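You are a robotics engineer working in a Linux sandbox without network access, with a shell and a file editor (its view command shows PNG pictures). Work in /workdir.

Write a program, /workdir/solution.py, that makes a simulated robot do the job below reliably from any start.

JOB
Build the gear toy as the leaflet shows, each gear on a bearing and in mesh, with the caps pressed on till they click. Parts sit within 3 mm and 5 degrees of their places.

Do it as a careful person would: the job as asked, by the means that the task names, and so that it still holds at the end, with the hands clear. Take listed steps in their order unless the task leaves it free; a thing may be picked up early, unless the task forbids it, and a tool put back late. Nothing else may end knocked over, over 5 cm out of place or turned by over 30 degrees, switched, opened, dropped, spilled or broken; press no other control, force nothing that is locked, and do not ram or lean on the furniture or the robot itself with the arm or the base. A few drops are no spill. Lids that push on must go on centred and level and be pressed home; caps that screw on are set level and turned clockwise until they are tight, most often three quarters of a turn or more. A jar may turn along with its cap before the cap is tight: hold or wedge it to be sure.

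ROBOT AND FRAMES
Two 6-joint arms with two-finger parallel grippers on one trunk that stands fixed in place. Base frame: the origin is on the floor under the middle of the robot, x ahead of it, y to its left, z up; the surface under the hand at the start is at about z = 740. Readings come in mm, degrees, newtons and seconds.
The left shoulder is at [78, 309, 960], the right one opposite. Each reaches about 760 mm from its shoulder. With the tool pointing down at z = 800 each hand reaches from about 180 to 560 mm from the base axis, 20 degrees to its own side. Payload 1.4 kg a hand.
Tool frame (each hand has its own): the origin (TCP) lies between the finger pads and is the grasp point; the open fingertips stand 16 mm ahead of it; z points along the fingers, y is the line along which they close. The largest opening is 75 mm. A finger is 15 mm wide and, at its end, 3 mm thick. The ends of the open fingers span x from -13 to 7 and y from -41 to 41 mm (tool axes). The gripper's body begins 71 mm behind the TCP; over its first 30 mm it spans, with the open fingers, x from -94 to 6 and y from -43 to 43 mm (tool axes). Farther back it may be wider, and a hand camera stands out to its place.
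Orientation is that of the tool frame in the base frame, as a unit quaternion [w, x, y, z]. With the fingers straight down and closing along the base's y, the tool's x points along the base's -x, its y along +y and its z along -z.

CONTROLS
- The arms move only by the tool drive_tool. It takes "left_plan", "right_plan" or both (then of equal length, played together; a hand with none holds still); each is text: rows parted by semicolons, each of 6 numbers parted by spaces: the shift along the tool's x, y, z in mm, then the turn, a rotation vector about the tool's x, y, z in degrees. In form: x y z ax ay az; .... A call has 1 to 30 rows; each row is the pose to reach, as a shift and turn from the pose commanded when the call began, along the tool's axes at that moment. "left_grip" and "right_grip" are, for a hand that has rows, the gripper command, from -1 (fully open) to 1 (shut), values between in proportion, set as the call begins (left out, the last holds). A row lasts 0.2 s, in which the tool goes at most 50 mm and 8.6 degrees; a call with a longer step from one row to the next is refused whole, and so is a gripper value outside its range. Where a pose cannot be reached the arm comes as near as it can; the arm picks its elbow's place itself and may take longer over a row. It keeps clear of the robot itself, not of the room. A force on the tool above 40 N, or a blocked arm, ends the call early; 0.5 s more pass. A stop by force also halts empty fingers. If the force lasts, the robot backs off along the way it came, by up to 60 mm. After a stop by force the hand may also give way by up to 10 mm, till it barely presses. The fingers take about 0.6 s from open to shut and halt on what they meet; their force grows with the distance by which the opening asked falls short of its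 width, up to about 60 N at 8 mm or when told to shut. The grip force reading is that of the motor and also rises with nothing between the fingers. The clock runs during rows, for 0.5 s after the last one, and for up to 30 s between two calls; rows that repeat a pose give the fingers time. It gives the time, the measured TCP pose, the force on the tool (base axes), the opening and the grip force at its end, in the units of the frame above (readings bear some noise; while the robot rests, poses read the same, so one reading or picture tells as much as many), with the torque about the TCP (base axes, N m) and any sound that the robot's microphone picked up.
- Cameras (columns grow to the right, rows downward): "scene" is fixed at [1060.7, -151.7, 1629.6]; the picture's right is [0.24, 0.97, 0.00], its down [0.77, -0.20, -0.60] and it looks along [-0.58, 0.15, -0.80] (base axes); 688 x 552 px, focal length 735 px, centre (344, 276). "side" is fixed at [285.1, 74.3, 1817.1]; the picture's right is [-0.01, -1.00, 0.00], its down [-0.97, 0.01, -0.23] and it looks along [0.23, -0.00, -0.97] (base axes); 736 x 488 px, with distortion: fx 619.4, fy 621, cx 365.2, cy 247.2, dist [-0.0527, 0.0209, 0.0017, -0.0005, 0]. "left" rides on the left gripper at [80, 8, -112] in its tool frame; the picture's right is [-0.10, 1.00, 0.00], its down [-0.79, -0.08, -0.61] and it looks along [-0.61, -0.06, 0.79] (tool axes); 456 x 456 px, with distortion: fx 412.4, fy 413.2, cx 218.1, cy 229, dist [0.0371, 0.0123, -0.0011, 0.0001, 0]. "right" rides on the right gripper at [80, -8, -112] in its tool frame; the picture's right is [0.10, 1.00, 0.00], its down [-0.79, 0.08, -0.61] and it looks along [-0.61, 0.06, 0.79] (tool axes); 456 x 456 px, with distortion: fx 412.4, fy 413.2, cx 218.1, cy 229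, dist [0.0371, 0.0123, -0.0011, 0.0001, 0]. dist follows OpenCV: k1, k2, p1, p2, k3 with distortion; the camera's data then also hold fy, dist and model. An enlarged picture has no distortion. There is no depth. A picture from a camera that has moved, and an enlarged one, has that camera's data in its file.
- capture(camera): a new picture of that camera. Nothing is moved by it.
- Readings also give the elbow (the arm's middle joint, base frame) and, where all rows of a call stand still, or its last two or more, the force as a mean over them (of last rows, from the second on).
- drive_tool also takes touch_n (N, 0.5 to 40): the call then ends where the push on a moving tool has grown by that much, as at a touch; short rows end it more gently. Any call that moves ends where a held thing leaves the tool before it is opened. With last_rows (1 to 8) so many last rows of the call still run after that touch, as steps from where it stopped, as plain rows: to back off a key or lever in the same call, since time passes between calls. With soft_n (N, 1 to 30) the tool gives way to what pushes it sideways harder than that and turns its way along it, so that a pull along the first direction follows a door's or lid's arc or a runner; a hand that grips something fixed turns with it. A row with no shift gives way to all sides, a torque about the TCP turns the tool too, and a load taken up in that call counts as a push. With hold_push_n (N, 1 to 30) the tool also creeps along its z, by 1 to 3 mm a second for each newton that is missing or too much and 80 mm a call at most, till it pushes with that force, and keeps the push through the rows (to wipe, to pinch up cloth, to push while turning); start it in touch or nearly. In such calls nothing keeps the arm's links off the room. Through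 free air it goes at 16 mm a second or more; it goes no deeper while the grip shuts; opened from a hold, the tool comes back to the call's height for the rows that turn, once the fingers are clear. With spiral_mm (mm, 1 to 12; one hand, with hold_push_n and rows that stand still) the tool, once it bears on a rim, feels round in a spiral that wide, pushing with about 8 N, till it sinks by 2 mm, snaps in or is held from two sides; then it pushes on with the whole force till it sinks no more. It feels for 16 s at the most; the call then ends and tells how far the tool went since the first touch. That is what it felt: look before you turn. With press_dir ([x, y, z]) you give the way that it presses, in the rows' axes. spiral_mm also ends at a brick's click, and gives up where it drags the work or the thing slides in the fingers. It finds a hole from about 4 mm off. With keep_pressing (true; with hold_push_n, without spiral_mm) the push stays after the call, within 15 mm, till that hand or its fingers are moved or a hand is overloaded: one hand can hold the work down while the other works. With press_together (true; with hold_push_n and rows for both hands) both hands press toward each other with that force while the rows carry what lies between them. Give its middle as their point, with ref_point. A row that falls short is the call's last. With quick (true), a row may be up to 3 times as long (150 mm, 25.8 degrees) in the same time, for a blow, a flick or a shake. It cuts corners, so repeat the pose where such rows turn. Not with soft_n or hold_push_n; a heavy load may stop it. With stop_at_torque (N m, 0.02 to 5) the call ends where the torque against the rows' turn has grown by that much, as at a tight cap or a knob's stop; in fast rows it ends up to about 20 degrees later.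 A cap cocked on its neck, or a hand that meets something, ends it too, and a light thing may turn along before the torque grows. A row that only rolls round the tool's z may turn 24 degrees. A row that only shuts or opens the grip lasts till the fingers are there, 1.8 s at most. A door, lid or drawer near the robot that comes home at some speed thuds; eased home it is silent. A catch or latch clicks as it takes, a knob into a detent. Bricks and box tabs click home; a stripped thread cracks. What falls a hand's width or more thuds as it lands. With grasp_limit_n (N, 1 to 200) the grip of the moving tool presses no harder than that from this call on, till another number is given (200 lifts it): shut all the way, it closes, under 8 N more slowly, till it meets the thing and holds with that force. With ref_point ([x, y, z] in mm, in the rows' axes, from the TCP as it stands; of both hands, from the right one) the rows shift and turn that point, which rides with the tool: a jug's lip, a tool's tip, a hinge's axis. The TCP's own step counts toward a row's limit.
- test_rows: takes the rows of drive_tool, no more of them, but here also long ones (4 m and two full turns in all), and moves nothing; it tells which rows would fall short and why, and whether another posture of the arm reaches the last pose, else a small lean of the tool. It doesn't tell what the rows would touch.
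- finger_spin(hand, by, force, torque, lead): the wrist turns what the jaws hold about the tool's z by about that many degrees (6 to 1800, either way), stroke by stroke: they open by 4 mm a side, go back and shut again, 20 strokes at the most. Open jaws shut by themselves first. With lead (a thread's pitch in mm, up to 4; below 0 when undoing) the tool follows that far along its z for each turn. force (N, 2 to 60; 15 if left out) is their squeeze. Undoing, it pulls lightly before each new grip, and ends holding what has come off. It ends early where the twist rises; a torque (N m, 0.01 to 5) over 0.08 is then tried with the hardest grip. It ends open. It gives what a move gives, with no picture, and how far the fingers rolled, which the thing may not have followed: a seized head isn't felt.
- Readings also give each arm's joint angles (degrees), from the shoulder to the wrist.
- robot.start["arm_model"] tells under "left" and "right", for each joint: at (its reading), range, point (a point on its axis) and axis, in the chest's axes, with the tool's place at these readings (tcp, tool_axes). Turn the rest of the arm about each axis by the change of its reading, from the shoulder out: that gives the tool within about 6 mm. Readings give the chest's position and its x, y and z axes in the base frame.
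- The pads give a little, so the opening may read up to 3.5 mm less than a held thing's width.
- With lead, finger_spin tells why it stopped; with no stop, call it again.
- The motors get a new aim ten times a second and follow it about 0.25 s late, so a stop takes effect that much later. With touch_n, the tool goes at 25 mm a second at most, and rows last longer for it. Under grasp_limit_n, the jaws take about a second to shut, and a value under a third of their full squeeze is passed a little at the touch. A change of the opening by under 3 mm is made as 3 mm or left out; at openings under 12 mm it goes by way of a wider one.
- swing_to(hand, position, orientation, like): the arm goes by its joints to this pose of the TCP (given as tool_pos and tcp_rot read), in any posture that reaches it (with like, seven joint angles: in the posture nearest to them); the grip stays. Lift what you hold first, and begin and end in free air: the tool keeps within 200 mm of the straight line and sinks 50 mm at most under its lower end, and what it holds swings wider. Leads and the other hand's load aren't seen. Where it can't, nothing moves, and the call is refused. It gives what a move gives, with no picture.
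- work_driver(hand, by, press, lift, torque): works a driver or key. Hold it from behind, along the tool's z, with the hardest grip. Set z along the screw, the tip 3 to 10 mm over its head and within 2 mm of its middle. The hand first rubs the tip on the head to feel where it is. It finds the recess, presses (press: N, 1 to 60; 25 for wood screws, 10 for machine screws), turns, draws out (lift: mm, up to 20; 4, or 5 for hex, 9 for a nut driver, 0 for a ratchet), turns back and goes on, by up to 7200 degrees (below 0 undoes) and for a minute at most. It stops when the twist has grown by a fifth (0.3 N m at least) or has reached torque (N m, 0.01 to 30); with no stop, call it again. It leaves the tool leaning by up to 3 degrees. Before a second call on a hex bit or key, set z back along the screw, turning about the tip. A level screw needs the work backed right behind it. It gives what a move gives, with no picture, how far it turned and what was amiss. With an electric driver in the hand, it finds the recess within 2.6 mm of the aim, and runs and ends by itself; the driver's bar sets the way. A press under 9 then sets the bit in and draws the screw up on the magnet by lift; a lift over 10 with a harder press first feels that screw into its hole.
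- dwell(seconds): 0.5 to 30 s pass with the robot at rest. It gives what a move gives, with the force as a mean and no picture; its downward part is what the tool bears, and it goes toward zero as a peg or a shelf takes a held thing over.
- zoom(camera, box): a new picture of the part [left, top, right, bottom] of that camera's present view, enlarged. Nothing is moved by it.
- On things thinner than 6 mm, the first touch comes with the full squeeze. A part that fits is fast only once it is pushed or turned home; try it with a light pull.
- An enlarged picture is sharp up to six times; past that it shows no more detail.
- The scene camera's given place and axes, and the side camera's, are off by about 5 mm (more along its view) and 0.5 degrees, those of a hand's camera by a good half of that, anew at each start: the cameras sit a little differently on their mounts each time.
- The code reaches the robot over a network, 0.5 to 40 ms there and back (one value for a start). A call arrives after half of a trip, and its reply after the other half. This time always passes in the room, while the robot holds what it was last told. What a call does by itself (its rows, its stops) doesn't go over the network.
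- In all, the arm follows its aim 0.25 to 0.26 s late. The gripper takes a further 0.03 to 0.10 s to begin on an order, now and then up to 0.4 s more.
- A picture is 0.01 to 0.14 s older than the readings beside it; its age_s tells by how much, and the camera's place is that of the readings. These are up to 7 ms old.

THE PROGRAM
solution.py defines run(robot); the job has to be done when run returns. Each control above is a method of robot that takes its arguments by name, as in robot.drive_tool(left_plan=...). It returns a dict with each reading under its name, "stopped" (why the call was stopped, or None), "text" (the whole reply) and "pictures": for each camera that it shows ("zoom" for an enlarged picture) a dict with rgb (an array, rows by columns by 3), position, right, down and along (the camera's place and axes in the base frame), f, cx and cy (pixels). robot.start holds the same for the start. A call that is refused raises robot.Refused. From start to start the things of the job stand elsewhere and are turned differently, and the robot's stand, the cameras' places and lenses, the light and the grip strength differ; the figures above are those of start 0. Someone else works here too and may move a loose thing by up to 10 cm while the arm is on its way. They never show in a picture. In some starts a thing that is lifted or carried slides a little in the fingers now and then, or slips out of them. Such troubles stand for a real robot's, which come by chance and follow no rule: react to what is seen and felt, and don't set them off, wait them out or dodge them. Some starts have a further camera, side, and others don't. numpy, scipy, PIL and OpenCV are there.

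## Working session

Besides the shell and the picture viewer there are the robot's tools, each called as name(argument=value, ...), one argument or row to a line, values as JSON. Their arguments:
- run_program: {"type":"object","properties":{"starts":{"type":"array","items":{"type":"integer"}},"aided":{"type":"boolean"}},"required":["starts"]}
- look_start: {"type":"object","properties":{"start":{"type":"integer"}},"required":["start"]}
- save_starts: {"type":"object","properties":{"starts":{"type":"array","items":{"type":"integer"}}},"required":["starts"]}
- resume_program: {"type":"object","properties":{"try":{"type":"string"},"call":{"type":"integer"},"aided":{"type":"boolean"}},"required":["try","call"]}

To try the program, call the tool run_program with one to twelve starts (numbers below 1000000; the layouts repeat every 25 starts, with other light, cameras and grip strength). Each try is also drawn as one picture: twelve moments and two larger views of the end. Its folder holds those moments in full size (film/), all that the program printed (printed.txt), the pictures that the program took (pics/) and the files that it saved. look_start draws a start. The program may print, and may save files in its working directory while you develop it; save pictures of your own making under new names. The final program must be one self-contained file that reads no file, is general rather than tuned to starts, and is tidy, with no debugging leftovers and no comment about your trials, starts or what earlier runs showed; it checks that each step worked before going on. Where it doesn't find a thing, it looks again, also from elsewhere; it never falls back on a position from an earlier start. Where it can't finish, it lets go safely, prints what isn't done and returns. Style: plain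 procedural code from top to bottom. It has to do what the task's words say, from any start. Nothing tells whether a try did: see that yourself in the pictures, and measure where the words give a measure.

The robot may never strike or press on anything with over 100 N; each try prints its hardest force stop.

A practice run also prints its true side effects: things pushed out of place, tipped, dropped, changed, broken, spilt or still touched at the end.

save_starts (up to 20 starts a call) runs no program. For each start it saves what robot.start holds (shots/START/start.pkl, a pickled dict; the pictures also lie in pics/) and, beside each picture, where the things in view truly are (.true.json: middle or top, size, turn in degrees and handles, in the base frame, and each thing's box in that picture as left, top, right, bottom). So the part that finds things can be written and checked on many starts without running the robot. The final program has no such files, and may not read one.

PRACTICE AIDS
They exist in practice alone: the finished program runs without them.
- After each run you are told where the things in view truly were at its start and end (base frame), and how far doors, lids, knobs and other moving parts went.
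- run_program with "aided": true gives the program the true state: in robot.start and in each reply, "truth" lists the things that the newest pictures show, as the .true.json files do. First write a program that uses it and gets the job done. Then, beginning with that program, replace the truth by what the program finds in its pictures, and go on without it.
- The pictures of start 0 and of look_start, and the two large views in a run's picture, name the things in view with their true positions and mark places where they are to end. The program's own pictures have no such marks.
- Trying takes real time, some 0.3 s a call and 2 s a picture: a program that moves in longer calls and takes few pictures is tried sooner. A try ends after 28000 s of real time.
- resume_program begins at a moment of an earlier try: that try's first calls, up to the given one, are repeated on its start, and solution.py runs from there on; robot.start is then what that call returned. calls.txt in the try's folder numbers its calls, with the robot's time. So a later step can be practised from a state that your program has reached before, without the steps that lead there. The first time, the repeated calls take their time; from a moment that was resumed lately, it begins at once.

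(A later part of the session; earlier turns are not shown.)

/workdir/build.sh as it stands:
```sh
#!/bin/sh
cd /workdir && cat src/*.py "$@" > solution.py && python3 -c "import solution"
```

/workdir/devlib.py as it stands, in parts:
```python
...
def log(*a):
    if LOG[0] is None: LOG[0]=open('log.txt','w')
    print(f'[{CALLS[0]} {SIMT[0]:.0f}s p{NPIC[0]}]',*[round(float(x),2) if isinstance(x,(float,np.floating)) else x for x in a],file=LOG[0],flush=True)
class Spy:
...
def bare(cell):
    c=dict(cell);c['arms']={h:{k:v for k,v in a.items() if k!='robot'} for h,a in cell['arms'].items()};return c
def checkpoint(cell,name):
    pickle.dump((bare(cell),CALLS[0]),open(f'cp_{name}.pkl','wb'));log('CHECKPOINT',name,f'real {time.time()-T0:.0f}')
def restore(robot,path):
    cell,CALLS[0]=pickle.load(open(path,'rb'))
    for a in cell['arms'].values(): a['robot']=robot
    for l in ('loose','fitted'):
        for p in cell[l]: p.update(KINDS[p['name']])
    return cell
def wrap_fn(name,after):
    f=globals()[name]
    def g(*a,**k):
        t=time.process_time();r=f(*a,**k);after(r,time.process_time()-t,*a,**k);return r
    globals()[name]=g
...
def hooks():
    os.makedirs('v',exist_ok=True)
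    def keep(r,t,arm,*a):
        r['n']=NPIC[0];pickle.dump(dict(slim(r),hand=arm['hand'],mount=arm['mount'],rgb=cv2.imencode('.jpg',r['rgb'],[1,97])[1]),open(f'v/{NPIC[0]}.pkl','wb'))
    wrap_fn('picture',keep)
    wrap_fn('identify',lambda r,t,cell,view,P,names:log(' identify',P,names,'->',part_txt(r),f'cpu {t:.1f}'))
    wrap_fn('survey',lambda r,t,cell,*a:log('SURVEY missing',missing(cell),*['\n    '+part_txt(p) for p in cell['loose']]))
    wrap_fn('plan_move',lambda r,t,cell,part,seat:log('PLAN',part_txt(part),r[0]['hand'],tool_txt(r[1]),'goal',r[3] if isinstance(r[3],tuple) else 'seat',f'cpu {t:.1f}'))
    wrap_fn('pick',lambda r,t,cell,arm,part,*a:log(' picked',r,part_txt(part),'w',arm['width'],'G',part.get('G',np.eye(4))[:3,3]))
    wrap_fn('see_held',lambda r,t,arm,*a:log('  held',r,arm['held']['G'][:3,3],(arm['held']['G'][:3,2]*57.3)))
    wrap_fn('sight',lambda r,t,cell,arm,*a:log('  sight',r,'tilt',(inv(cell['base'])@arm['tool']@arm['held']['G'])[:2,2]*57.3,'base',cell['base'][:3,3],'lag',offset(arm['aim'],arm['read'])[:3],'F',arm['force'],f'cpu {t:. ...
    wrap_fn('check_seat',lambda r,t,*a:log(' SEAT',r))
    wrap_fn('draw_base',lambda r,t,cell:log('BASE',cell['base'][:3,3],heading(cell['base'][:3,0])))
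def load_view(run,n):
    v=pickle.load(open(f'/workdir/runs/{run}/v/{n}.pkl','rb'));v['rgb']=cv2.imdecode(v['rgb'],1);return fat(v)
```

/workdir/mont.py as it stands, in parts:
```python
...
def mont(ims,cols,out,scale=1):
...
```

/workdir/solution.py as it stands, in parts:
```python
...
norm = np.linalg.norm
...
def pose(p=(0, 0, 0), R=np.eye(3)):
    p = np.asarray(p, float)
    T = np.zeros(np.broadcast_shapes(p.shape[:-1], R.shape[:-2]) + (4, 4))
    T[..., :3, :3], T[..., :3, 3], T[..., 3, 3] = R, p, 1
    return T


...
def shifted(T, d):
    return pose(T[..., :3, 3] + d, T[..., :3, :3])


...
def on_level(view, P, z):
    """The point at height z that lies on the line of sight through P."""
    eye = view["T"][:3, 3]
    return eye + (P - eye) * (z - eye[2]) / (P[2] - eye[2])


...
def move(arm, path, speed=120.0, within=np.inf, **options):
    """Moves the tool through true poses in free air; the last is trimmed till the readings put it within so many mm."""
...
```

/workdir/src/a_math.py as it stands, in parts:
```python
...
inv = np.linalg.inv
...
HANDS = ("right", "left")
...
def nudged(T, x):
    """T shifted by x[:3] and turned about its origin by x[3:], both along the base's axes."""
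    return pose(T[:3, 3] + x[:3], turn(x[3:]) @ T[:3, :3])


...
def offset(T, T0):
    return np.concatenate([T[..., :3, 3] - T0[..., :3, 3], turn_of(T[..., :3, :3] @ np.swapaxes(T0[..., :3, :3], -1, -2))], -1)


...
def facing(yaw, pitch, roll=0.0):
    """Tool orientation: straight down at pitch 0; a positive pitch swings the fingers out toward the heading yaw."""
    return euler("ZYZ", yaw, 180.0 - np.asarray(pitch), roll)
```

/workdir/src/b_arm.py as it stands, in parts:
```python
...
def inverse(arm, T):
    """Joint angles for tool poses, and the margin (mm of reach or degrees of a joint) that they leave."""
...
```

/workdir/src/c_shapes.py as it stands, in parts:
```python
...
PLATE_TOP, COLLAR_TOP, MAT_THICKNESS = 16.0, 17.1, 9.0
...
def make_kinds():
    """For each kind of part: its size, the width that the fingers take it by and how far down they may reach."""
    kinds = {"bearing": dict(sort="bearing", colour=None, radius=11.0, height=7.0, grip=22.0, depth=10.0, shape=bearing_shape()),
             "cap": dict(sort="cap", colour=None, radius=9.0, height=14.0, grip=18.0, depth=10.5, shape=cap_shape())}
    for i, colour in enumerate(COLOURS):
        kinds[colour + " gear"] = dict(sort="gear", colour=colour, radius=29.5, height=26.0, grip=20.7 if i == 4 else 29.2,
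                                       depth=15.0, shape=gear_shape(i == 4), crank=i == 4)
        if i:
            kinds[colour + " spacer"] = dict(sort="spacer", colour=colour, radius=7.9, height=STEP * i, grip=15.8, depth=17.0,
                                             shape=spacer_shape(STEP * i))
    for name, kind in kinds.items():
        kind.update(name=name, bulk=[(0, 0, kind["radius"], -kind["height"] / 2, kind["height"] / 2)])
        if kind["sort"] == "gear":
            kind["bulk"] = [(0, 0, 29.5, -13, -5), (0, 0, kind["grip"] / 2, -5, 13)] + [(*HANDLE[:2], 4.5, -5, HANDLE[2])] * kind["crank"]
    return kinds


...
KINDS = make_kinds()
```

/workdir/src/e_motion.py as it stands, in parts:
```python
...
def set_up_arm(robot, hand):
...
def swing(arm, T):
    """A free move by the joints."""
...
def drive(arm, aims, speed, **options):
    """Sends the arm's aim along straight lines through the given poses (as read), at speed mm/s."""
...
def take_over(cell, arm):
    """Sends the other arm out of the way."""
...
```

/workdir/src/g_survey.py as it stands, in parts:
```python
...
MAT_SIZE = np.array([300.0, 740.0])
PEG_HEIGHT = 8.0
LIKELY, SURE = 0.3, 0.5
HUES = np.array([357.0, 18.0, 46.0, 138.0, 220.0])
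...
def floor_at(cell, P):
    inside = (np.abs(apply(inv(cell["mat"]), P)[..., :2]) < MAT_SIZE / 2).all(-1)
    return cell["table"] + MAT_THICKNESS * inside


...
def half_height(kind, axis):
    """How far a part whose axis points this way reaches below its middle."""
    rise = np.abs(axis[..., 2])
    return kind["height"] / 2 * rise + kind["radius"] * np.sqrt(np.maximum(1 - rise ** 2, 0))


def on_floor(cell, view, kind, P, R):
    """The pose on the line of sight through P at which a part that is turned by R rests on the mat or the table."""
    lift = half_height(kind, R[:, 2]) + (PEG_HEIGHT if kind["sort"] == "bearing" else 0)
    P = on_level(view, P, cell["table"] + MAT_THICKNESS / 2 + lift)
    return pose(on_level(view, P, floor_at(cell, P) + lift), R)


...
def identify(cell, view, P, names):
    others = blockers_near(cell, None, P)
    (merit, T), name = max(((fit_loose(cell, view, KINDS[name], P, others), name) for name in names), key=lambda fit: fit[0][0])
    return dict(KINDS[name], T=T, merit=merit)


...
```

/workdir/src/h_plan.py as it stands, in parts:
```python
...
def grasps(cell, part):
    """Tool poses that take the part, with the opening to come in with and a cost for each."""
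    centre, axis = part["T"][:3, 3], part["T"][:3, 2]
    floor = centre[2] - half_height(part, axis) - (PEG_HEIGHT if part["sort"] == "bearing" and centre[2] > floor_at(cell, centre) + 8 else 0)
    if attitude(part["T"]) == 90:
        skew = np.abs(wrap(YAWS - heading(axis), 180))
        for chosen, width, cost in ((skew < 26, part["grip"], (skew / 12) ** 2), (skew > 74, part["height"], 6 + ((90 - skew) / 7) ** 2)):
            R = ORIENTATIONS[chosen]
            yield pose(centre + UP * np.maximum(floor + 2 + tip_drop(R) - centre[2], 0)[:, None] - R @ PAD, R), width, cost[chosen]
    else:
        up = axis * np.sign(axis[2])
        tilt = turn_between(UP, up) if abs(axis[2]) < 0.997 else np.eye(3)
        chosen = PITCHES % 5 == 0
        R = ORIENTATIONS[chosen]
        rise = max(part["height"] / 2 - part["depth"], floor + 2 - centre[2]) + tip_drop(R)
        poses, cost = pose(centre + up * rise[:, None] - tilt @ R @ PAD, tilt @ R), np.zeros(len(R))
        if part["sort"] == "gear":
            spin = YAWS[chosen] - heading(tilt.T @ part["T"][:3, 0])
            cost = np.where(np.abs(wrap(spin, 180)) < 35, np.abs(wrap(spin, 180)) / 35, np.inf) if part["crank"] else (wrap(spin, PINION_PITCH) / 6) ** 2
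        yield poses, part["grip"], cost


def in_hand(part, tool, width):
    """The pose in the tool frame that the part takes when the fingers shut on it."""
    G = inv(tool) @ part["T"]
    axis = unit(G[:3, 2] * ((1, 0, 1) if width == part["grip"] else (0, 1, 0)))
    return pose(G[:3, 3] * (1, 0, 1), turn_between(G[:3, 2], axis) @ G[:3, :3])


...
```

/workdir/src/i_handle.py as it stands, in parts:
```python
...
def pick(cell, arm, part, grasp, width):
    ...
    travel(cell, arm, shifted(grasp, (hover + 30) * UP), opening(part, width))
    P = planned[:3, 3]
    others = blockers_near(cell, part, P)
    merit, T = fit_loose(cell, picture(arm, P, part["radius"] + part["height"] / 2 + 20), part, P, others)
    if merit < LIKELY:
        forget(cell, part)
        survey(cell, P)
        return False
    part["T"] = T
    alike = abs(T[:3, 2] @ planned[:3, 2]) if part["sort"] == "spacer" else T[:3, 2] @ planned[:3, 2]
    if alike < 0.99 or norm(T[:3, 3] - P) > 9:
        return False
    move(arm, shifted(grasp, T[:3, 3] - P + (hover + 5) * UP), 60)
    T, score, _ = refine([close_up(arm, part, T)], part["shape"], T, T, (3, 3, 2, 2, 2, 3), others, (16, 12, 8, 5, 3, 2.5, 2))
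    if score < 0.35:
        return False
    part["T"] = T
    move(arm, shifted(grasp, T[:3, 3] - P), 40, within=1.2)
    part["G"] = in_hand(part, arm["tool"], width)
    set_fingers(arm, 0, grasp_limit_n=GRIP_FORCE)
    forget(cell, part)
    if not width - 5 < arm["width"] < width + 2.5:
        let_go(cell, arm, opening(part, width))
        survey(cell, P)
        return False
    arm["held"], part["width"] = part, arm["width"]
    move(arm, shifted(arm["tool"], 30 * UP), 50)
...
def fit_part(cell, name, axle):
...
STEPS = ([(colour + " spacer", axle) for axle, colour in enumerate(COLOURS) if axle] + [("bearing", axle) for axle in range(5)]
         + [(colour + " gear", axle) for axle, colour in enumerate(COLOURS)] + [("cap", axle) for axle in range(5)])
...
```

```bash
cd /workdir && cut -c1-170 runs/012_start0/log.txt | head -120
```

```text
[70 67s p22]  identify [ 694.7 -290.4  756.3] ['blue spacer'] -> blue spacer [ 678.2 -295.4  766. ] lean 0 m 0.95 cpu 0.1
[71 67s p23]  identify [ 504.4 -332.5  756.3] ['green spacer'] -> green spacer [ 496.7 -335.3  763.5] lean 0 m 0.93 cpu 0.1
[72 67s p24]  identify [ 383.  -378.   756.3] ['cap', 'bearing'] -> cap [ 385.5 -377.   745.4] lean 0 m 0.82 cpu 0.2
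[73 67s p25]  identify [ 464.  -320.   756.3] ['cap', 'bearing'] -> cap [ 461.7 -321.7  754.6] lean 1 m 0.69 cpu 0.2
[74 67s p26]  identify [ 552.  -334.   756.3] ['cap', 'bearing'] -> bearing [ 550.3 -334.8  754.7] lean 1 m 0.78 cpu 0.2
[75 67s p27]  identify [ 548.  -154.   756.3] ['cap', 'bearing'] -> bearing [ 548.5 -154.3  754.4] lean 1 m 0.83 cpu 0.2
[76 67s p28]  identify [ 554.  -617.   756.3] ['cap', 'bearing'] -> cap [ 561.1 -619.5  745.8] lean 1 m 0.22 cpu 0.3
[77 67s p29]  identify [ 537.  -199.   756.3] ['cap', 'bearing'] -> bearing [ 537.2 -199.3  754.2] lean 1 m 0.83 cpu 0.3
[78 67s p30]  identify [ 529.  -617.   756.3] ['cap', 'bearing'] -> cap [ 535.6 -619.8  745.5] lean 0 m 0.24 cpu 0.2
[79 67s p31]  identify [ 505.  -617.   756.3] ['cap', 'bearing'] -> cap [ 506.3 -619.2  746.2] lean 2 m 0.20 cpu 0.3
[82 72s p33]  identify [ 341.  -214.   756.3] ['cap', 'bearing'] -> cap [ 342.9 -213.5  746.2] lean 0 m 0.72 cpu 0.2
[83 72s p34]  identify [ 417.  -139.   756.3] ['cap', 'bearing'] -> cap [ 415.4 -140.5  754.8] lean 1 m 0.70 cpu 0.3
[84 72s p35]  identify [ 465.  -165.   756.3] ['cap', 'bearing'] -> cap [ 463.2 -165.9  754.5] lean 1 m 0.67 cpu 0.3
[85 72s p36]  identify [ 541.  -290.   756.3] ['cap', 'bearing'] -> bearing [ 539.2 -289.6  754.9] lean 1 m 0.86 cpu 0.3
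[86 72s p37]  identify [ 552.  -244.   756.3] ['cap', 'bearing'] -> bearing [ 550.4 -244.3  755. ] lean 1 m 0.83 cpu 0.3
[90 77s p39]  identify [553.4 160.9 756.3] ['red gear'] -> red gear [561.5 156.3 761.6] lean 1 m 0.59 cpu 0.1
[91 77s p40]  identify [675.   -9.2 756.3] ['yellow spacer'] -> yellow spacer [675.1  -9.4 755.2] lean 0 m 0.93 cpu 0.1
[92 77s p41]  identify [628.9  39.7 756.3] ['orange spacer'] -> orange spacer [634.7  42.2 749.5] lean 0 m 0.92 cpu 0.1
[97 84s p43]  identify [408.9 182.8 756.3] ['orange gear'] -> orange gear [409.9 183.2 763.2] lean 0 m 0.75 cpu 0.4
[98 84s p44]  identify [519.5 251.1 756.3] ['yellow gear', 'yellow spacer'] -> yellow gear [531.3 243.6 761.8] lean 1 m 0.50 cpu 0.2
[99 84s p45]  identify [411.7 268.7 756.3] ['blue spacer', 'bearing'] -> blue spacer [415.3 270.6 766.8] lean 1 m 0.26 cpu 0.2
[102 88s p47]  identify [529.4 244.7 756.3] ['yellow gear'] -> yellow gear [533.5 244.5 760.6] lean 1 m 0.00 cpu 0.1
[103 88s p48]  identify [658.5 309.3 756.3] ['green gear'] -> green gear [661.3 309.1 761.4] lean 0 m 0.66 cpu 0.3
[104 88s p49]  identify [404.4 295.  756.3] ['blue gear'] -> blue gear [405.4 292.5 763.1] lean 0 m 0.62 cpu 0.4
[105 88s p50]  identify [548.  244.  756.3] ['cap', 'bearing'] -> cap [549.9 243.9 754.3] lean 0 m 0.00 cpu 0.0
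[108 91s p52]  identify [511.6 234.2 756.3] ['yellow spacer'] -> yellow spacer [523.6 239.8 755.3] lean 90 m 0.07 cpu 0.1
[108 91s p52] SURVEY missing [] 
    blue spacer [ 678.2 -295.4  766. ] lean 0 m 0.95 
    green spacer [ 496.7 -335.3  763.5] lean 0 m 0.93 
    cap [ 385.5 -377.   745.4] lean 0 m 0.82 
    cap [ 461.7 -321.7  754.6] lean 1 m 0.69 
    bearing [ 550.3 -334.8  754.7] lean 1 m 0.78 
    bearing [ 548.5 -154.3  754.4] lean 1 m 0.83 
    bearing [ 537.2 -199.3  754.2] lean 1 m 0.83 
    cap [ 342.9 -213.5  746.2] lean 0 m 0.72 
    cap [ 415.4 -140.5  754.8] lean 1 m 0.70 
    cap [ 463.2 -165.9  754.5] lean 1 m 0.67 
    bearing [ 539.2 -289.6  754.9] lean 1 m 0.86 
    bearing [ 550.4 -244.3  755. ] lean 1 m 0.83 
    red gear [561.5 156.3 761.6] lean 1 m 0.59 
    yellow spacer [675.1  -9.4 755.2] lean 0 m 0.93 
    orange spacer [634.7  42.2 749.5] lean 0 m 0.92 
    orange gear [409.9 183.2 763.2] lean 0 m 0.75 
    yellow gear [531.3 243.6 761.8] lean 1 m 0.50 
    green gear [661.3 309.1 761.4] lean 0 m 0.66 
    blue gear [405.4 292.5 763.1] lean 0 m 0.62
[108 91s p52] CHECKPOINT survey real 85
[120 111s p54] BASE [447.3  -5.6 745.4] 71.99
[120 111s p54] CHECKPOINT base real 113
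[120 111s p54] Traceback (most recent call last):
  File "solution.py", line 1494, in run
    fit_part(cell,name,axle);checkpoint(cell,str(k))
    ~~~~~~~~^^^^^^^^^^^^^^^^
  File "solution.py", line 1351, in fit_part
    arm, grasp, width, goal = plan_move(cell, part, seat)
                              ~~~~~~~~~^^^^^^^^^^^^^^^^^^
  File "solution.py", line 1469, in g
    t=time.process_time();r=f(*a,**k);after(r,time.process_time()-t,*a,**k);return r
                            ~^^^^^^^^
  File "solution.py", line 1131, in plan_move
    raise Trouble("the %s is out of reach" % part["name"])
<run_path>.Trouble: the orange spacer is out of reach
```

```bash
cd /workdir && python3 - <<'EOF'
s=open('src/g_survey.py').read()
s=s.replace('''def on_floor(cell, view, kind, P, R):
    """The pose on the line of sight through P at which a part that is turned by R rests on the mat or the table."""
    lift = half_height(kind, R[:, 2]) + (PEG_HEIGHT if kind["sort"] == "bearing" else 0)
    P = on_level(view, P, cell["table"] + MAT_THICKNESS / 2 + lift)
    return pose(on_level(view, P, floor_at(cell, P) + lift), R)
''','''def resting_height(cell, kind, P, R):
    """The height of the middle of a part that rests at P, turned by R. A tilted gear leans on the mat's edge."""
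    tilted = kind["sort"] == "gear" and abs(R[2, 2]) < 0.996
    return (cell["table"] if tilted else floor_at(cell, P)) + half_height(kind, R[:, 2]) + kind.get("peg", 0.0)


def on_floor(cell, view, kind, P, R):
    """The pose on the line of sight through P at which a part that is turned by R rests on the mat or the table."""
    P = on_level(view, P, cell["table"] + MAT_THICKNESS / 2 + half_height(kind, R[:, 2]))
    return pose(on_level(view, P, resting_height(cell, kind, P, R)), R)


def settled(cell, kind, T):
    return pose((*T[:2, 3], resting_height(cell, kind, T[:3, 3], T[:3, :3])), T[:3, :3])
''')
s=s.replace('return dict(KINDS[name], T=T, merit=merit)','return dict(KINDS[name], T=settled(cell, KINDS[name], T), merit=merit)').replace('PEG_HEIGHT = 8.0\n','')
open('src/g_survey.py','w').write(s)
s=open('src/c_shapes.py').read()
s=s.replace('grip=22.0, depth=10.0,','grip=22.0, depth=10.0, peg=8.0,')
open('src/c_shapes.py','w').write(s)
s=open('src/h_plan.py').read()
s=s.replace('''(PEG_HEIGHT if part["sort"] == "bearing" and centre[2] > floor_at(cell, centre) + 8 else 0)''','part.get("peg", 0.0)')
open('src/h_plan.py','w').write(s)
s=open('src/i_handle.py').read()
s=s.replace('''    part["T"] = T
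    alike''','''    part["T"] = settled(cell, part, T)
    alike''').replace('''    if alike < 0.99 or norm(T[:3, 3] - P) > 9:''','''    if alike < 0.99 or norm((T[:3, 3] - P)[:2]) > 9:''').replace('''    part["T"] = T
    move(arm, shifted(grasp, T[:3, 3] - P), 40, within=1.2)
    part["G"] = in_hand(part, arm["tool"], width)''','''    move(arm, shifted(grasp, T[:3, 3] - P), 40, within=1.2)
    part["G"] = in_hand(dict(part, T=T), arm["tool"], width)''')
open('src/i_handle.py','w').write(s)
s=open('devlib.py').read()
s=s.replace("    wrap_fn('check_seat'","    wrap_fn('fit_loose',lambda r,t,cell,view,kind,*a:'T' in kind and log('  look',r[0],r[1][:3,3],'from plan',r[1][:3,3]-kind['T'][:3,3]))\n    wrap_fn('check_seat'")
open('devlib.py','w').write(s)
EOF
cat > exp3.py <<'EOF'
def run(robot):
    robot=Spy(robot);hooks()
    try:
        cell=restore(robot,'/workdir/runs/012_start0/cp_base.pkl')
        for p in cell['loose']: p['T']=settled(cell,p,p['T'])
        for k,(name,axle) in enumerate(STEPS[:5]):
            fit_part(cell,name,axle);checkpoint(cell,str(k))
    except Exception: log(traceback.format_exc()[-700:])
EOF
./build.sh devlib.py exp3.py && tail -3 runs/012_start0/calls.txt | cut -c1-200
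cat > show.py <<'EOF'
import sys
from solution import *
from mont import mont
run=sys.argv[1];ims=[]
for n in sys.argv[2:]:
    im=load_view(run,n)['rgb'];im=cv2.resize(im,(400,400),interpolation=cv2.INTER_AREA);cv2.putText(im,n,(4,16),0,.6,(255,0,255),2);ims.append(im)
mont(ims,min(4,len(ims)),'m1.png')
EOF
python3 show.py 012_start0 39 44 47 54
```

```text
118 109.0 s drive_tool
119 110.9 s drive_tool
120 111.0 s zoom
```

resume_program(
  try="012_start0",
  call=120,
)

```text
start 0: the program ran to its end; ended at 405 s after 298 calls; force stops 0; side effects: none; picture: runs/013_start0/film.png
truly, at the start (base frame, mm): gear toy base middle [560.0, -14.0, 798.0], turned 91.0 degrees; skate bearing middle [550.0, -160.0, 760.0], turned -90.0 degrees; double gear middle [569.0, 154.0, 762.0], turned 170.0 degrees; axle spacer middle [638.0, 36.0, 754.0], turned -97.0 degrees; skate bearing middle [538.0, -205.0, 760.0], turned -90.0 degrees; double gear middle [417.0, 180.0, 762.0], turned -9.0 degrees; axle spacer middle [679.0, -16.0, 760.0], turned -139.0 degrees; skate bearing middle [550.0, -250.0, 760.0], turned -90.0 degrees; double gear middle [540.0, 240.0, 762.0], turned -16.0 degrees; axle spacer middle [499.0, -339.0, 765.0], turned -53.0 degrees; skate bearing middle [538.0, -295.0, 760.0], turned -90.0 degrees; double gear middle [673.0, 305.0, 762.0], turned -134.0 degrees; axle spacer middle [682.0, -301.0, 771.0], turned 97.0 degrees; skate bearing middle [550.0, -340.0, 760.0], turned -90.0 degrees; crank gear middle [414.0, 289.0, 768.0], turned -106.0 degrees; axle cap middle [418.0, -144.0, 756.0], turned 6.0 degrees
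truly, at the end (base frame, mm): gear toy base middle [451.0, -12.0, 798.0], turned 71.0 degrees; skate bearing middle [550.0, -160.0, 760.0], turned -90.0 degrees; double gear middle [569.0, 154.0, 762.0], turned 170.0 degrees; axle spacer middle [430.0, -42.0, 772.0], turned -130.0 degrees; skate bearing middle [538.0, -205.0, 760.0], turned -90.0 degrees; double gear middle [417.0, 180.0, 762.0], turned -9.0 degrees; axle spacer middle [461.0, -15.0, 778.0], turned 38.0 degrees; skate bearing middle [550.0, -250.0, 760.0], turned -90.0 degrees; double gear middle [540.0, 240.0, 762.0], turned -16.0 degrees; axle spacer middle [473.0, -550.0, 748.0], turned -92.0 degrees; skate bearing middle [538.0, -295.0, 760.0], turned -90.0 degrees; double gear middle [673.0, 305.0, 762.0], turned -134.0 degrees; axle spacer middle [682.0, -301.0, 771.0], turned 97.0 degrees; skate bearing middle [550.0, -340.0, 760.0], turned -90.0 degrees; crank gear middle [414.0, 289.0, 768.0], turned -106.0 degrees; axle cap middle [418.0, -144.0, 756.0], turned 6.0 degrees
```

View /workdir/m1.png

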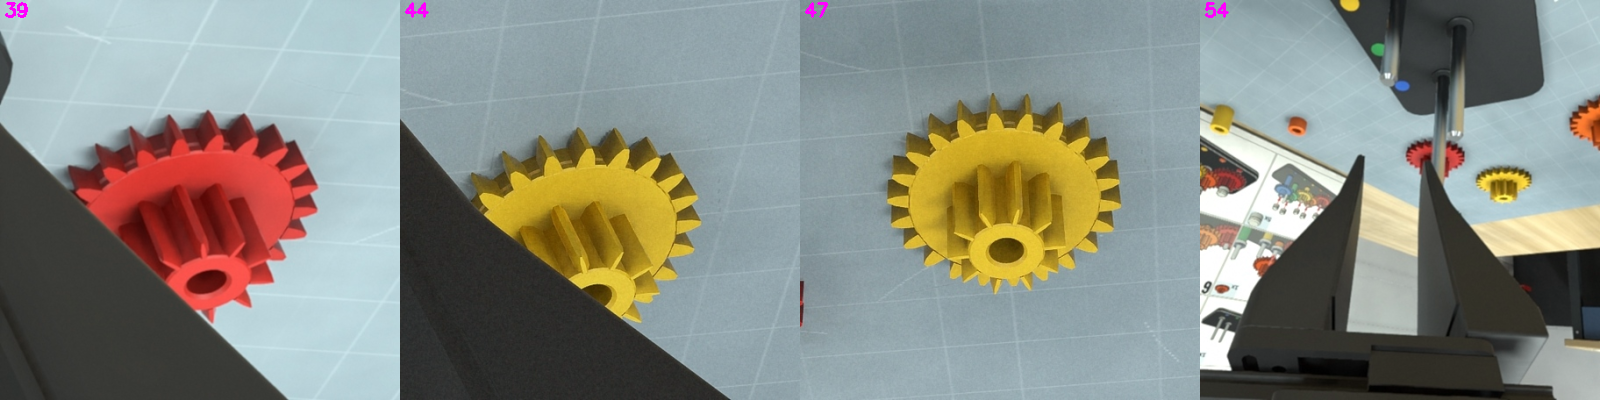

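```bash
cd /workdir && cut -c1-190 runs/013_start0/log.txt | grep -v '^    ' | head -90
```

```text
[120 0s p0] PLAN orange spacer [634.7  42.2 752.9] lean 0 m 0.92 left [629.4  44.3 766.4] yaw -23 pitch 35 goal seat cpu 0.1
[123 120s p1]   look 0.93 [636.5  44.6 753.5] from plan [1.8 2.5 0.6]
[132 127s p3]   held True [ 1.1  0.1 12.8] [-31.8  -0.  -47.7]
[132 127s p3]  picked True orange spacer [636.5  44.6 753. ] lean 1 m 0.92 w 15.0 G [ 1.1  0.1 12.8]
[136 130s p5]   held True [ 1.1  0.1 12.9] [-31.9  -0.  -47.6]
[136 130s p5]   sight [ 2.9  0.2 69.6] tilt [-1.  -1.1] base [447.5  -8.7 748.9] lag [ 0.4 -0.4  2.4] F [ 2.5 -2.6 -1. ] cpu 0.2
[141 133s p7]   held True [ 1.1  0.1 12.8] [-31.8  -0.1 -47.6]
[141 133s p7]   sight [-0.5 -0.8 59.2] tilt [0.  0.5] base [447.   -8.  748.2] lag [ 0.1  0.1 -1.5] F [ 0.6 -0.8  0.4] cpu 0.1
[149 138s p9]   held True [ 1.1  0.1 12.8] [-31.8  -0.2 -47.7]
[149 138s p9]   sight [ 0.3  1.7 49.5] tilt [-0.2 -0.2] base [448.4  -7.5 748.7] lag [-1.  -0.9  1.2] F [ 1.7 -1.   0.3] cpu 0.1
[153 139s p11]   held True [ 1.1  0.1 12.8] [-31.8  -0.1 -47.7]
[153 139s p11]   sight [-0.3  0.1 57.8] tilt [-0.  -0.1] base [448.5  -7.4 748.9] lag [-0.6 -0.4  1.9] F [ 0.2  0.2 -1.1] cpu 0.1
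[159 142s p13]   held True [ 1.1  0.1 12.9] [-31.8  -0.1 -47.7]
[159 142s p13]   sight [-0.5 -0.2 52.4] tilt [ 0.1 -0.1] base [448.5  -6.6 748.1] lag [ 0.2 -1.8 -0.4] F [-1.4  0.6  0.3] cpu 0.1
[162 144s p15]   held True [ 1.2  0.1 12.7] [-31.8  -0.1 -47.7]
[162 144s p15]   sight [ 0.9 -0.4 40.4] tilt [-0.1  0. ] base [447.8  -7.4 747.9] lag [ 0.2 -1.6 -0.6] F [ 1.  -0.8  1.2] cpu 0.1
[165 146s p17]   held True [ 1.1  0.1 12.7] [-31.9  -0.2 -47.6]
[165 146s p17]   sight [ 0.9 -0.   2.3] tilt [-0.3 -0.3] base [447.1  -7.7 747.8] lag [ 0.7 -2.  -0.2] F [1.  0.  0.9] cpu 0.1
[169 148s p19]  SEAT (array([-0.3,  0.3, -7.7]), 0.33427240918135154)
[169 148s p19] CHECKPOINT 0 real 121
[169 148s p19] PLAN yellow spacer [675.1  -9.4 758.3] lean 0 m 0.93 right [668.1 -12.3 768. ] yaw 23 pitch 50 goal seat cpu 0.0
[174 160s p20]   look 0.91 [677.  -11.3 755.9] from plan [ 1.9 -1.9 -2.5]
[181 166s p22]   held True [ 1.8 -0.4 10.1] [-44.9   0.5 -35.5]
[181 166s p22]  picked True yellow spacer [677.  -11.3 758.4] lean 1 m 0.93 w 15.0 G [ 1.8 -0.4 10.1]
[184 171s p22] TEXT ["right hand out of reach, approached as far as the arm can: row 2 (row 2: the arm would meet the robot's body; short by 18.0 mm and 0.0 degrees)"]
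[185 172s p22] TEXT ["right hand out of reach, approached as far as the arm can: row 1 (row 1: the arm would meet the robot's body; short by 4.0 mm and 0.0 degrees)"]
[191 176s p22] TEXT ['heard: thud']
[193 179s p23]  identify [317.  -20.6 855.1] ['yellow spacer'] -> yellow spacer [400.2 -18.1 758.3] lean 0 m 0.00 cpu 0.0
[194 181s p23] TEXT ['right hand out of reach, approached as far as the arm can: row 7 (row 7: joint 4 at its end (1 is at the shoulder); short by 4.0 mm and 1.0 degrees)']
[195 182s p23] TEXT ['right hand out of reach, approached as far as the arm can: row 1 (row 1: joint 4 at its end (1 is at the shoulder); short by 6.0 mm and 1.0 degrees)']
[197 183s p24] TEXT ['right hand out of reach, approached as far as the arm can: row 1 (row 1: joint 4 at its end (1 is at the shoulder); short by 14.0 mm and 2.0 degrees)']
[201 185s p26]  identify [357.5 -64.  756.3] ['yellow spacer'] -> yellow spacer [360.  -63.3 746.3] lean 90 m 0.75 cpu 0.1
[201 185s p26] SURVEY missing [] 
[201 185s p26] PLAN yellow spacer [360.  -63.3 746.3] lean 90 m 0.75 right [355.  -60.4 756.9] yaw 150 pitch -35 goal (0, 180) cpu 0.6
[204 194s p27]   look 0.56 [355.  -67.1 748.9] from plan [-5.  -3.8  2.6]
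[215 203s p29]   held True [ 1.  -0.4 11.1] [-45.1   0.7 -35.3]
[215 203s p29]  picked True yellow spacer [355.  -67.1 747. ] lean 86 m 0.75 w 15.0 G [ 1.  -0.4 11.1]
[217 210s p29] TEXT ["right hand out of reach, approached as far as the arm can: row 24 (row 24: the arm would meet the robot's body; short by 4.0 mm and 4.0 degrees)"]
[218 210s p29] TEXT ["right hand out of reach, approached as far as the arm can: row 1 (row 1: the arm would meet the robot's body; short by 16.0 mm and 1.0 degrees)"]
[227 218s p30]  identify [320.3 -50.9 777. ] ['yellow spacer'] -> yellow spacer [339.7 -28.8 749.3] lean 0 m 0.00 cpu 0.1
[228 220s p30] TEXT ['right hand out of reach, approached as far as the arm can: row 10 (row 10: joint 4 at its end (1 is at the shoulder); short by 20.0 mm and 5.0 degrees)']
[229 221s p30] TEXT ['right hand out of reach, approached as far as the arm can: row 1 (row 1: joint 4 at its end (1 is at the shoulder); short by 7.0 mm and 2.0 degrees)']
[231 221s p32]  identify [326.1 -92.  756.3] ['yellow spacer'] -> yellow spacer [328.  -91.7 746.7] lean 88 m 0.47 cpu 0.1
[232 221s p33]  identify [325.  -91.  756.3] ['cap', 'bearing'] -> cap [327.8 -88.4 745.8] lean 3 m 0.00 cpu 0.2
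[232 221s p33] SURVEY missing [] 
[232 221s p33] PLAN yellow spacer [328.  -91.7 746.7] lean 88 m 0.47 left [328. -84. 756.] yaw -90 pitch 50 goal (0, 180) cpu 1.0
[233 224s p33] TEXT ['right hand out of reach, approached as far as the arm can: row 1 (row 1: joint 4 at its end (1 is at the shoulder); short by 10.0 mm and 3.0 degrees)']
[238 233s p34]   look 0.8 [327.  -89.6 749.2] from plan [-0.9  2.1  2.6]
[245 240s p36]   held True [ 1.5  0.2 11.9] [ 37.1  -0.3 -43.6]
[245 240s p36]  picked True yellow spacer [327.  -89.6 746.3] lean 90 m 0.47 w 15.0 G [ 1.5  0.2 11.9]
[253 256s p37]  identify [480.1 299.6 760.3] ['yellow spacer'] -> yellow spacer [481.  301.  758.4] lean 0 m 0.78 cpu 0.1
[253 256s p37] PLAN yellow spacer [481.  301.  758.4] lean 0 m 0.78 left [478.5 301.  769.6] yaw 0 pitch 15 goal seat cpu 0.1
[257 263s p38]   look 0.92 [480.1 301.1 758.2] from plan [-1.   0.1 -0.2]
[264 269s p40]   held True [ 0.   0.1 11. ] [-14.4   0.  -55.5]
[264 269s p40]  picked True yellow spacer [480.1 301.1 758.4] lean 0 m 0.78 w 15.3 G [ 0.   0.1 11. ]
[269 274s p42]   held False [ 0.   0.1 11. ] [-14.4   0.  -55.5]
[269 274s p42]   held True [ 2.4  0.1 13. ] [-11.6   0.1 -56.1]
[269 274s p42]   sight [-3.4  0.5 76.3] tilt [2.9 3.3] base [448.5  -5.7 748.6] lag [ 1.9  0.1 -0.8] F [ 1.6 -2.1  0.5] cpu 0.2
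[277 279s p44]   held True [ 2.4  0.1 13. ] [-11.7   0.1 -56.1]
[277 279s p44]   sight [ 2.9 -0.3 68.2] tilt [-0.5 -0.1] base [447.7  -7.8 748.7] lag [-0.3  0.   2.1] F [ 4.9 -4.9 -0.1] cpu 0.1
[283 282s p46]   held True [ 2.4  0.1 13. ] [-11.6   0.2 -56.1]
[283 282s p46]   sight [-0.2  0.6 62. ] tilt [ 0.3 -0. ] base [447.9  -8.  749. ] lag [ 0.  -0.2  0.8] F [-1.2  0.3 -0.8] cpu 0.1
[286 283s p48]   held True [ 2.4  0.1 13. ] [-11.6   0.1 -56.1]
[286 283s p48]   sight [-0.  -1.3 53.4] tilt [0.4 0.3] base [446.9  -8.1 748.4] lag [-0.4  0.3 -1.2] F [-0.9  1.   0.5] cpu 0.1
[289 286s p50]   held True [ 2.5  0.1 12.7] [-11.5   0.2 -56.1]
[289 286s p50]   sight [ 0.8 -0.2  3.4] tilt [0.  0.4] base [446.5  -8.6 747.3] lag [-0.4 -0.2 -2. ] F [-0.3  1.   1.7] cpu 0.1
[293 288s p52]  SEAT (array([0.2, 0.1, 0.6]), 0.844938926294956)
[293 288s p52] CHECKPOINT 1 real 242
[293 288s p52] PLAN green spacer [ 496.7 -335.3  763.9] lean 0 m 0.93 right [ 494.2 -334.9  780.7] yaw -7 pitch 15 goal seat cpu 0.1
[297 296s p53]   look 0.76 [ 496.2 -335.1  762.3] from plan [-0.5  0.1 -1.6]
[312 309s p56]  identify [ 505.1 -335.4  756.3] ['green spacer'] -> green spacer [ 498.4 -335.6  763.9] lean 0 m 0.71 cpu 0.1
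[312 309s p56] SURVEY missing [] 
[312 309s p56]  picked False green spacer [ 496.2 -335.1  763.9] lean 0 m 0.93 w 74.5 G [19.7 -0.  28.2]
[312 309s p56] PLAN green spacer [ 498.4 -335.6  763.9] lean 0 m 0.71 right [ 495.8 -335.3  780.6] yaw -7 pitch 15 goal seat cpu 0.1
[315 313s p57]   look 0.75 [ 496.4 -336.2  762.7] from plan [-2.  -0.6 -1.2]
[330 326s p60]  identify [ 505.1 -335.5  756.3] ['green spacer'] -> green spacer [ 498.5 -335.6  763.9] lean 0 m 0.71 cpu 0.2
[330 326s p60] SURVEY missing [] 
[330 326s p60]  picked False green spacer [ 496.4 -336.2  763.9] lean 0 m 0.71 w 74.5 G [18.9  0.  29. ]
[330 326s p60] PLAN green spacer [ 498.5 -335.6  763.9] lean 0 m 0.71 right [ 496.  -335.2  780.6] yaw -7 pitch 15 goal seat cpu 0.1
[333 330s p61]   look 0.75 [ 496.5 -336.1  762.4] from plan [-2.1 -0.5 -1.5]
[351 346s p65]  identify [ 469.1 -543.7  756.3] ['green spacer'] -> green spacer [ 473.4 -546.5  746.6] lean 91 m 0.58 cpu 0.1
[352 346s p66]  identify [ 539.3 -607.4  756.3] ['green spacer'] -> green spacer [ 538.9 -614.5  755. ] lean 2 m 0.12 cpu 0.1
[353 346s p67]  identify [ 552.  -623.   756.3] ['cap', 'bearing'] -> cap [ 553.9 -623.4  745.5] lean 1 m 0.26 cpu 0.2
[354 346s p68]  identify [ 578.  -622.   756.3] ['cap', 'bearing'] -> cap [ 584.1 -625.7  745.6] lean 2 m 0.23 cpu 0.2
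[355 346s p69]  identify [ 527.  -597.   756.3] ['cap', 'bearing'] -> cap [ 530.9 -602.7  745.7] lean 2 m 0.18 cpu 0.2
[356 346s p70]  identify [ 527.  -623.   756.3] ['cap', 'bearing'] -> cap [ 529.  -625.5  745.4] lean 0 m 0.33 cpu 0.2
[356 346s p70] SURVEY missing [] 
[356 346s p70]  picked False green spacer [ 496.5 -336.1  763.9] lean 0 m 0.71 w 74.5 G [17.2  0.  26.6]
[356 346s p70] PLAN green spacer [ 473.4 -546.5  746.6] lean 91 m 0.58 right [ 467.  -546.5  757.1] yaw 0 pitch 40 goal seat cpu 0.1
[359 351s p71]   look 0.79 [ 471.9 -545.6  746.5] from plan [-1.5  1.  -0.1]
```

```bash
cd /workdir && python3 show.py 013_start0 19 53 54 58 && cut -c1-190 runs/013_start0/log.txt | grep -v '^    ' | tail -n +91 | head -30; ls runs/013_start0; sed -n 296,310p runs/013_start0/calls.txt
```

```text
[374 365s p74]  identify [ 472.2 -547.   756.3] ['green spacer'] -> green spacer [ 475.  -548.2  746.6] lean 91 m 0.56 cpu 0.2
[375 365s p75]  identify [ 663.7 -645.1  756.3] ['green spacer'] -> green spacer [ 655.5 -641.9  747.2] lean 93 m 0.13 cpu 0.1
[375 365s p75] SURVEY missing [] 
[375 365s p75]  picked False green spacer [ 471.9 -545.6  746.3] lean 90 m 0.58 w 75.1 G [38.2  0.  17.7]
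[375 365s p75] PLAN green spacer [ 475.  -548.2  746.6] lean 91 m 0.56 right [ 468.6 -548.2  757.1] yaw 0 pitch 40 goal seat cpu 0.1
[378 370s p76]   look 0.0 [ 459.4 -550.1  754.6] from plan [-15.6  -1.9   8. ]
[382 373s p78]  identify [ 472.5 -547.   756.3] ['green spacer'] -> green spacer [ 475.  -548.4  746.6] lean 89 m 0.67 cpu 0.1
[383 373s p79]  identify [ 664.6 -645.5  756.3] ['green spacer'] -> green spacer [ 648.2 -639.6  755. ] lean 1 m 0.13 cpu 0.1
[384 373s p80]  identify [ 572.  -645.   756.3] ['cap', 'bearing'] -> cap [ 575.4 -646.6  745.9] lean 3 m 0.30 cpu 0.2
[384 373s p80] SURVEY missing [] 
[384 373s p80]  picked False green spacer [ 475.  -548.2  746.6] lean 91 m 0.56 w 75.1 G [0. 0. 0.]
[384 373s p80] PLAN green spacer [ 475.  -548.4  746.6] lean 89 m 0.67 right [ 468.2 -548.4  756.9] yaw 0 pitch 43 goal seat cpu 0.1
[387 377s p81]   look 0.74 [ 471.6 -547.2  746.4] from plan [-3.4  1.2 -0.3]
[402 391s p84]  identify [ 472.2 -546.4  756.3] ['green spacer'] -> green spacer [ 475.5 -547.6  746.6] lean 89 m 0.61 cpu 0.1
[403 391s p85]  identify [ 583.2 -652.3  756.3] ['green spacer'] -> green spacer [ 593.8 -650.5  746.3] lean 90 m 0.21 cpu 0.1
[404 391s p86]  identify [ 664.2 -643.3  756.3] ['green spacer'] -> green spacer [ 657.2 -641.5  747.3] lean 94 m 0.14 cpu 0.1
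[405 391s p87]  identify [ 572.  -644.   756.3] ['cap', 'bearing'] -> cap [ 576.1 -645.1  745.7] lean 2 m 0.34 cpu 0.2
[405 391s p87] SURVEY missing [] 
[405 391s p87]  picked False green spacer [ 471.6 -547.2  746.5] lean 91 m 0.67 w 75.1 G [38.3  0.  15.1]
[405 391s p87] PLAN green spacer [ 475.5 -547.6  746.6] lean 89 m 0.61 right [ 468.8 -547.6  756.9] yaw 0 pitch 43 goal seat cpu 0.1
[408 395s p88]   look 0.0 [ 468.  -561.   754.8] from plan [ -7.5 -13.4   8.2]
[412 398s p90]  identify [ 474.  -546.6  756.3] ['green spacer'] -> green spacer [ 475.4 -547.8  746.7] lean 89 m 0.69 cpu 0.1
[412 398s p90] SURVEY missing [] 
[412 398s p90]  picked False green spacer [ 475.5 -547.6  746.6] lean 89 m 0.61 w 75.1 G [0. 0. 0.]
[412 398s p90] PLAN green spacer [ 475.4 -547.8  746.7] lean 89 m 0.69 right [ 468.6 -547.8  756.9] yaw 0 pitch 43 goal seat cpu 0.1
[415 402s p91]   look 0.43 [ 474.2 -539.3  746.3] from plan [-1.2  8.5 -0.4]
[415 402s p91]  picked False green spacer [ 474.2 -539.3  746.3] lean 90 m 0.69 w 36.0 G [0. 0. 0.]
[415 402s p91] PLAN green spacer [ 474.2 -539.3  746.3] lean 90 m 0.69 right [ 469.1 -535.4  757.1] yaw -38 pitch 40 goal seat cpu 0.1
[418 405s p92]   look 0.84 [ 470.6 -546.8  747.8] from plan [-3.6 -7.5  1.6]
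[418 405s p92]  picked False green spacer [ 470.6 -546.8  746.5] lean 91 m 0.69 w 36.0 G [0. 0. 0.]
calls.txt
cp_0.pkl
cp_1.pkl
film
film.png
log.txt
pics
printed.txt
solution.py
v
296 296.1 s drive_tool
297 296.1 s zoom
298 297.4 s drive_tool
299 297.4 s zoom
300 298.5 s drive_tool
301 299.2 s drive_tool
302 300.0 s drive_tool
303 300.7 s drive_tool
304 301.4 s drive_tool
305 302.2 s drive_tool
306 304.1 s drive_tool
307 305.0 s drive_tool
308 306.5 s drive_tool
309 308.3 s drive_tool
310 309.0 s drive_tool
```

View /workdir/m1.png

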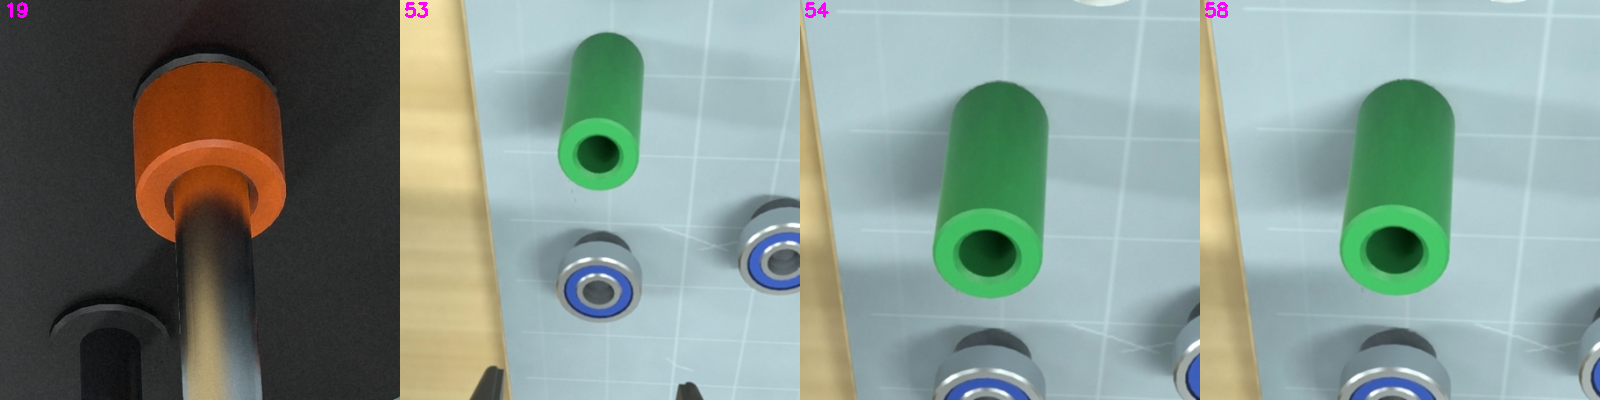

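```bash
cd /workdir
cat > exp4.py <<'EOF'
def run(robot):
    cell=dict(arms={h:set_up_arm(robot,h) for h in HANDS},table=740.0)
    a=cell['arms']['right'];take_over(cell,a);rng=np.random.default_rng(0)
    out=[]
    swing(a,pose((430,-150,900),facing(20,15)))
    for y,z,yaw,pitch in [(y,z,yaw,p) for y in (-330,-100,40) for z in (765,860) for yaw,p in ((0,0),(0,25),(0,50),(40,25),(40,50),(80,25),(80,50),(130,-35),(0,-30))]:
        rows=[pose((x,y,z),facing(yaw,pitch)) for x in range(540,200,-15)]
        rows=[T for T in rows if inverse(a,T)[1]>1]
        if not rows: continue
        plan=";".join(" ".join("%.3f"%v for v in r) for r in offset(inv(a['aim'])@np.array(rows),np.eye(4)))
        try: txt=robot.test_rows(right_plan=plan)['text']
        except Exception as e: txt='ERR '+str(e)
        out.append((rows,txt))
    pickle.dump((bare(cell),out),open('body.pkl','wb'))
    data=[]
    for hand,T in (('right',pose((450,-50,880),facing(30,15))),('left',pose((480,250,860),facing(0,30)))):
        a=cell['arms'][hand];take_over(cell,a);swing(a,T);D=[(inverse(a,a['aim'])[0],inverse(a,a['read'])[0],0)]
        for k in range(70):
            size=rng.choice([.7,1.5,3,8,20]);d=rng.normal(size=6)*size*np.r_[.6,.6,.6,.12,.12,.12]-0.15*offset(a['aim'],T)
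            speed=rng.choice([20,40,100]);drive(a,[nudged(a['aim'],d)],speed);D.append((inverse(a,a['aim'])[0],inverse(a,a['read'])[0],speed))
        data.append(D)
    pickle.dump(data,open('play.pkl','wb'))
EOF
./build.sh devlib.py exp4.py
```

```text
(no output)
```

run_program(
  starts=[0],
)

```text
start 0: the program ran to its end; ended at 126 s after 202 calls; force stops 0; side effects: none; picture: runs/014_start0/film.png
truly, at the start (base frame, mm): gear toy base middle [560.0, -14.0, 798.0], turned 91.0 degrees; skate bearing middle [550.0, -160.0, 760.0], turned -90.0 degrees; double gear middle [569.0, 154.0, 762.0], turned 170.0 degrees; axle spacer middle [638.0, 36.0, 754.0], turned -97.0 degrees; skate bearing middle [538.0, -205.0, 760.0], turned -90.0 degrees; double gear middle [417.0, 180.0, 762.0], turned -9.0 degrees; axle spacer middle [679.0, -16.0, 760.0], turned -139.0 degrees; skate bearing middle [550.0, -250.0, 760.0], turned -90.0 degrees; double gear middle [540.0, 240.0, 762.0], turned -16.0 degrees; axle spacer middle [499.0, -339.0, 765.0], turned -53.0 degrees; skate bearing middle [538.0, -295.0, 760.0], turned -90.0 degrees; double gear middle [673.0, 305.0, 762.0], turned -134.0 degrees; axle spacer middle [682.0, -301.0, 771.0], turned 97.0 degrees; skate bearing middle [550.0, -340.0, 760.0], turned -90.0 degrees; crank gear middle [414.0, 289.0, 768.0], turned -106.0 degrees; axle cap middle [418.0, -144.0, 756.0], turned 6.0 degrees
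truly, at the end (base frame, mm): gear toy base middle [560.0, -14.0, 798.0], turned 91.0 degrees; skate bearing middle [550.0, -160.0, 760.0], turned -90.0 degrees; double gear middle [569.0, 154.0, 762.0], turned 170.0 degrees; axle spacer middle [638.0, 36.0, 754.0], turned -97.0 degrees; skate bearing middle [538.0, -205.0, 760.0], turned -90.0 degrees; double gear middle [417.0, 180.0, 762.0], turned -9.0 degrees; axle spacer middle [679.0, -16.0, 760.0], turned -139.0 degrees; skate bearing middle [550.0, -250.0, 760.0], turned -90.0 degrees; double gear middle [540.0, 240.0, 762.0], turned -16.0 degrees; axle spacer middle [499.0, -339.0, 765.0], turned -53.0 degrees; skate bearing middle [538.0, -295.0, 760.0], turned -90.0 degrees; double gear middle [673.0, 305.0, 762.0], turned -134.0 degrees; axle spacer middle [682.0, -301.0, 771.0], turned 97.0 degrees; skate bearing middle [550.0, -340.0, 760.0], turned -90.0 degrees; crank gear middle [414.0, 289.0, 768.0], turned -106.0 degrees; axle cap middle [418.0, -144.0, 756.0], turned 6.0 degrees
```

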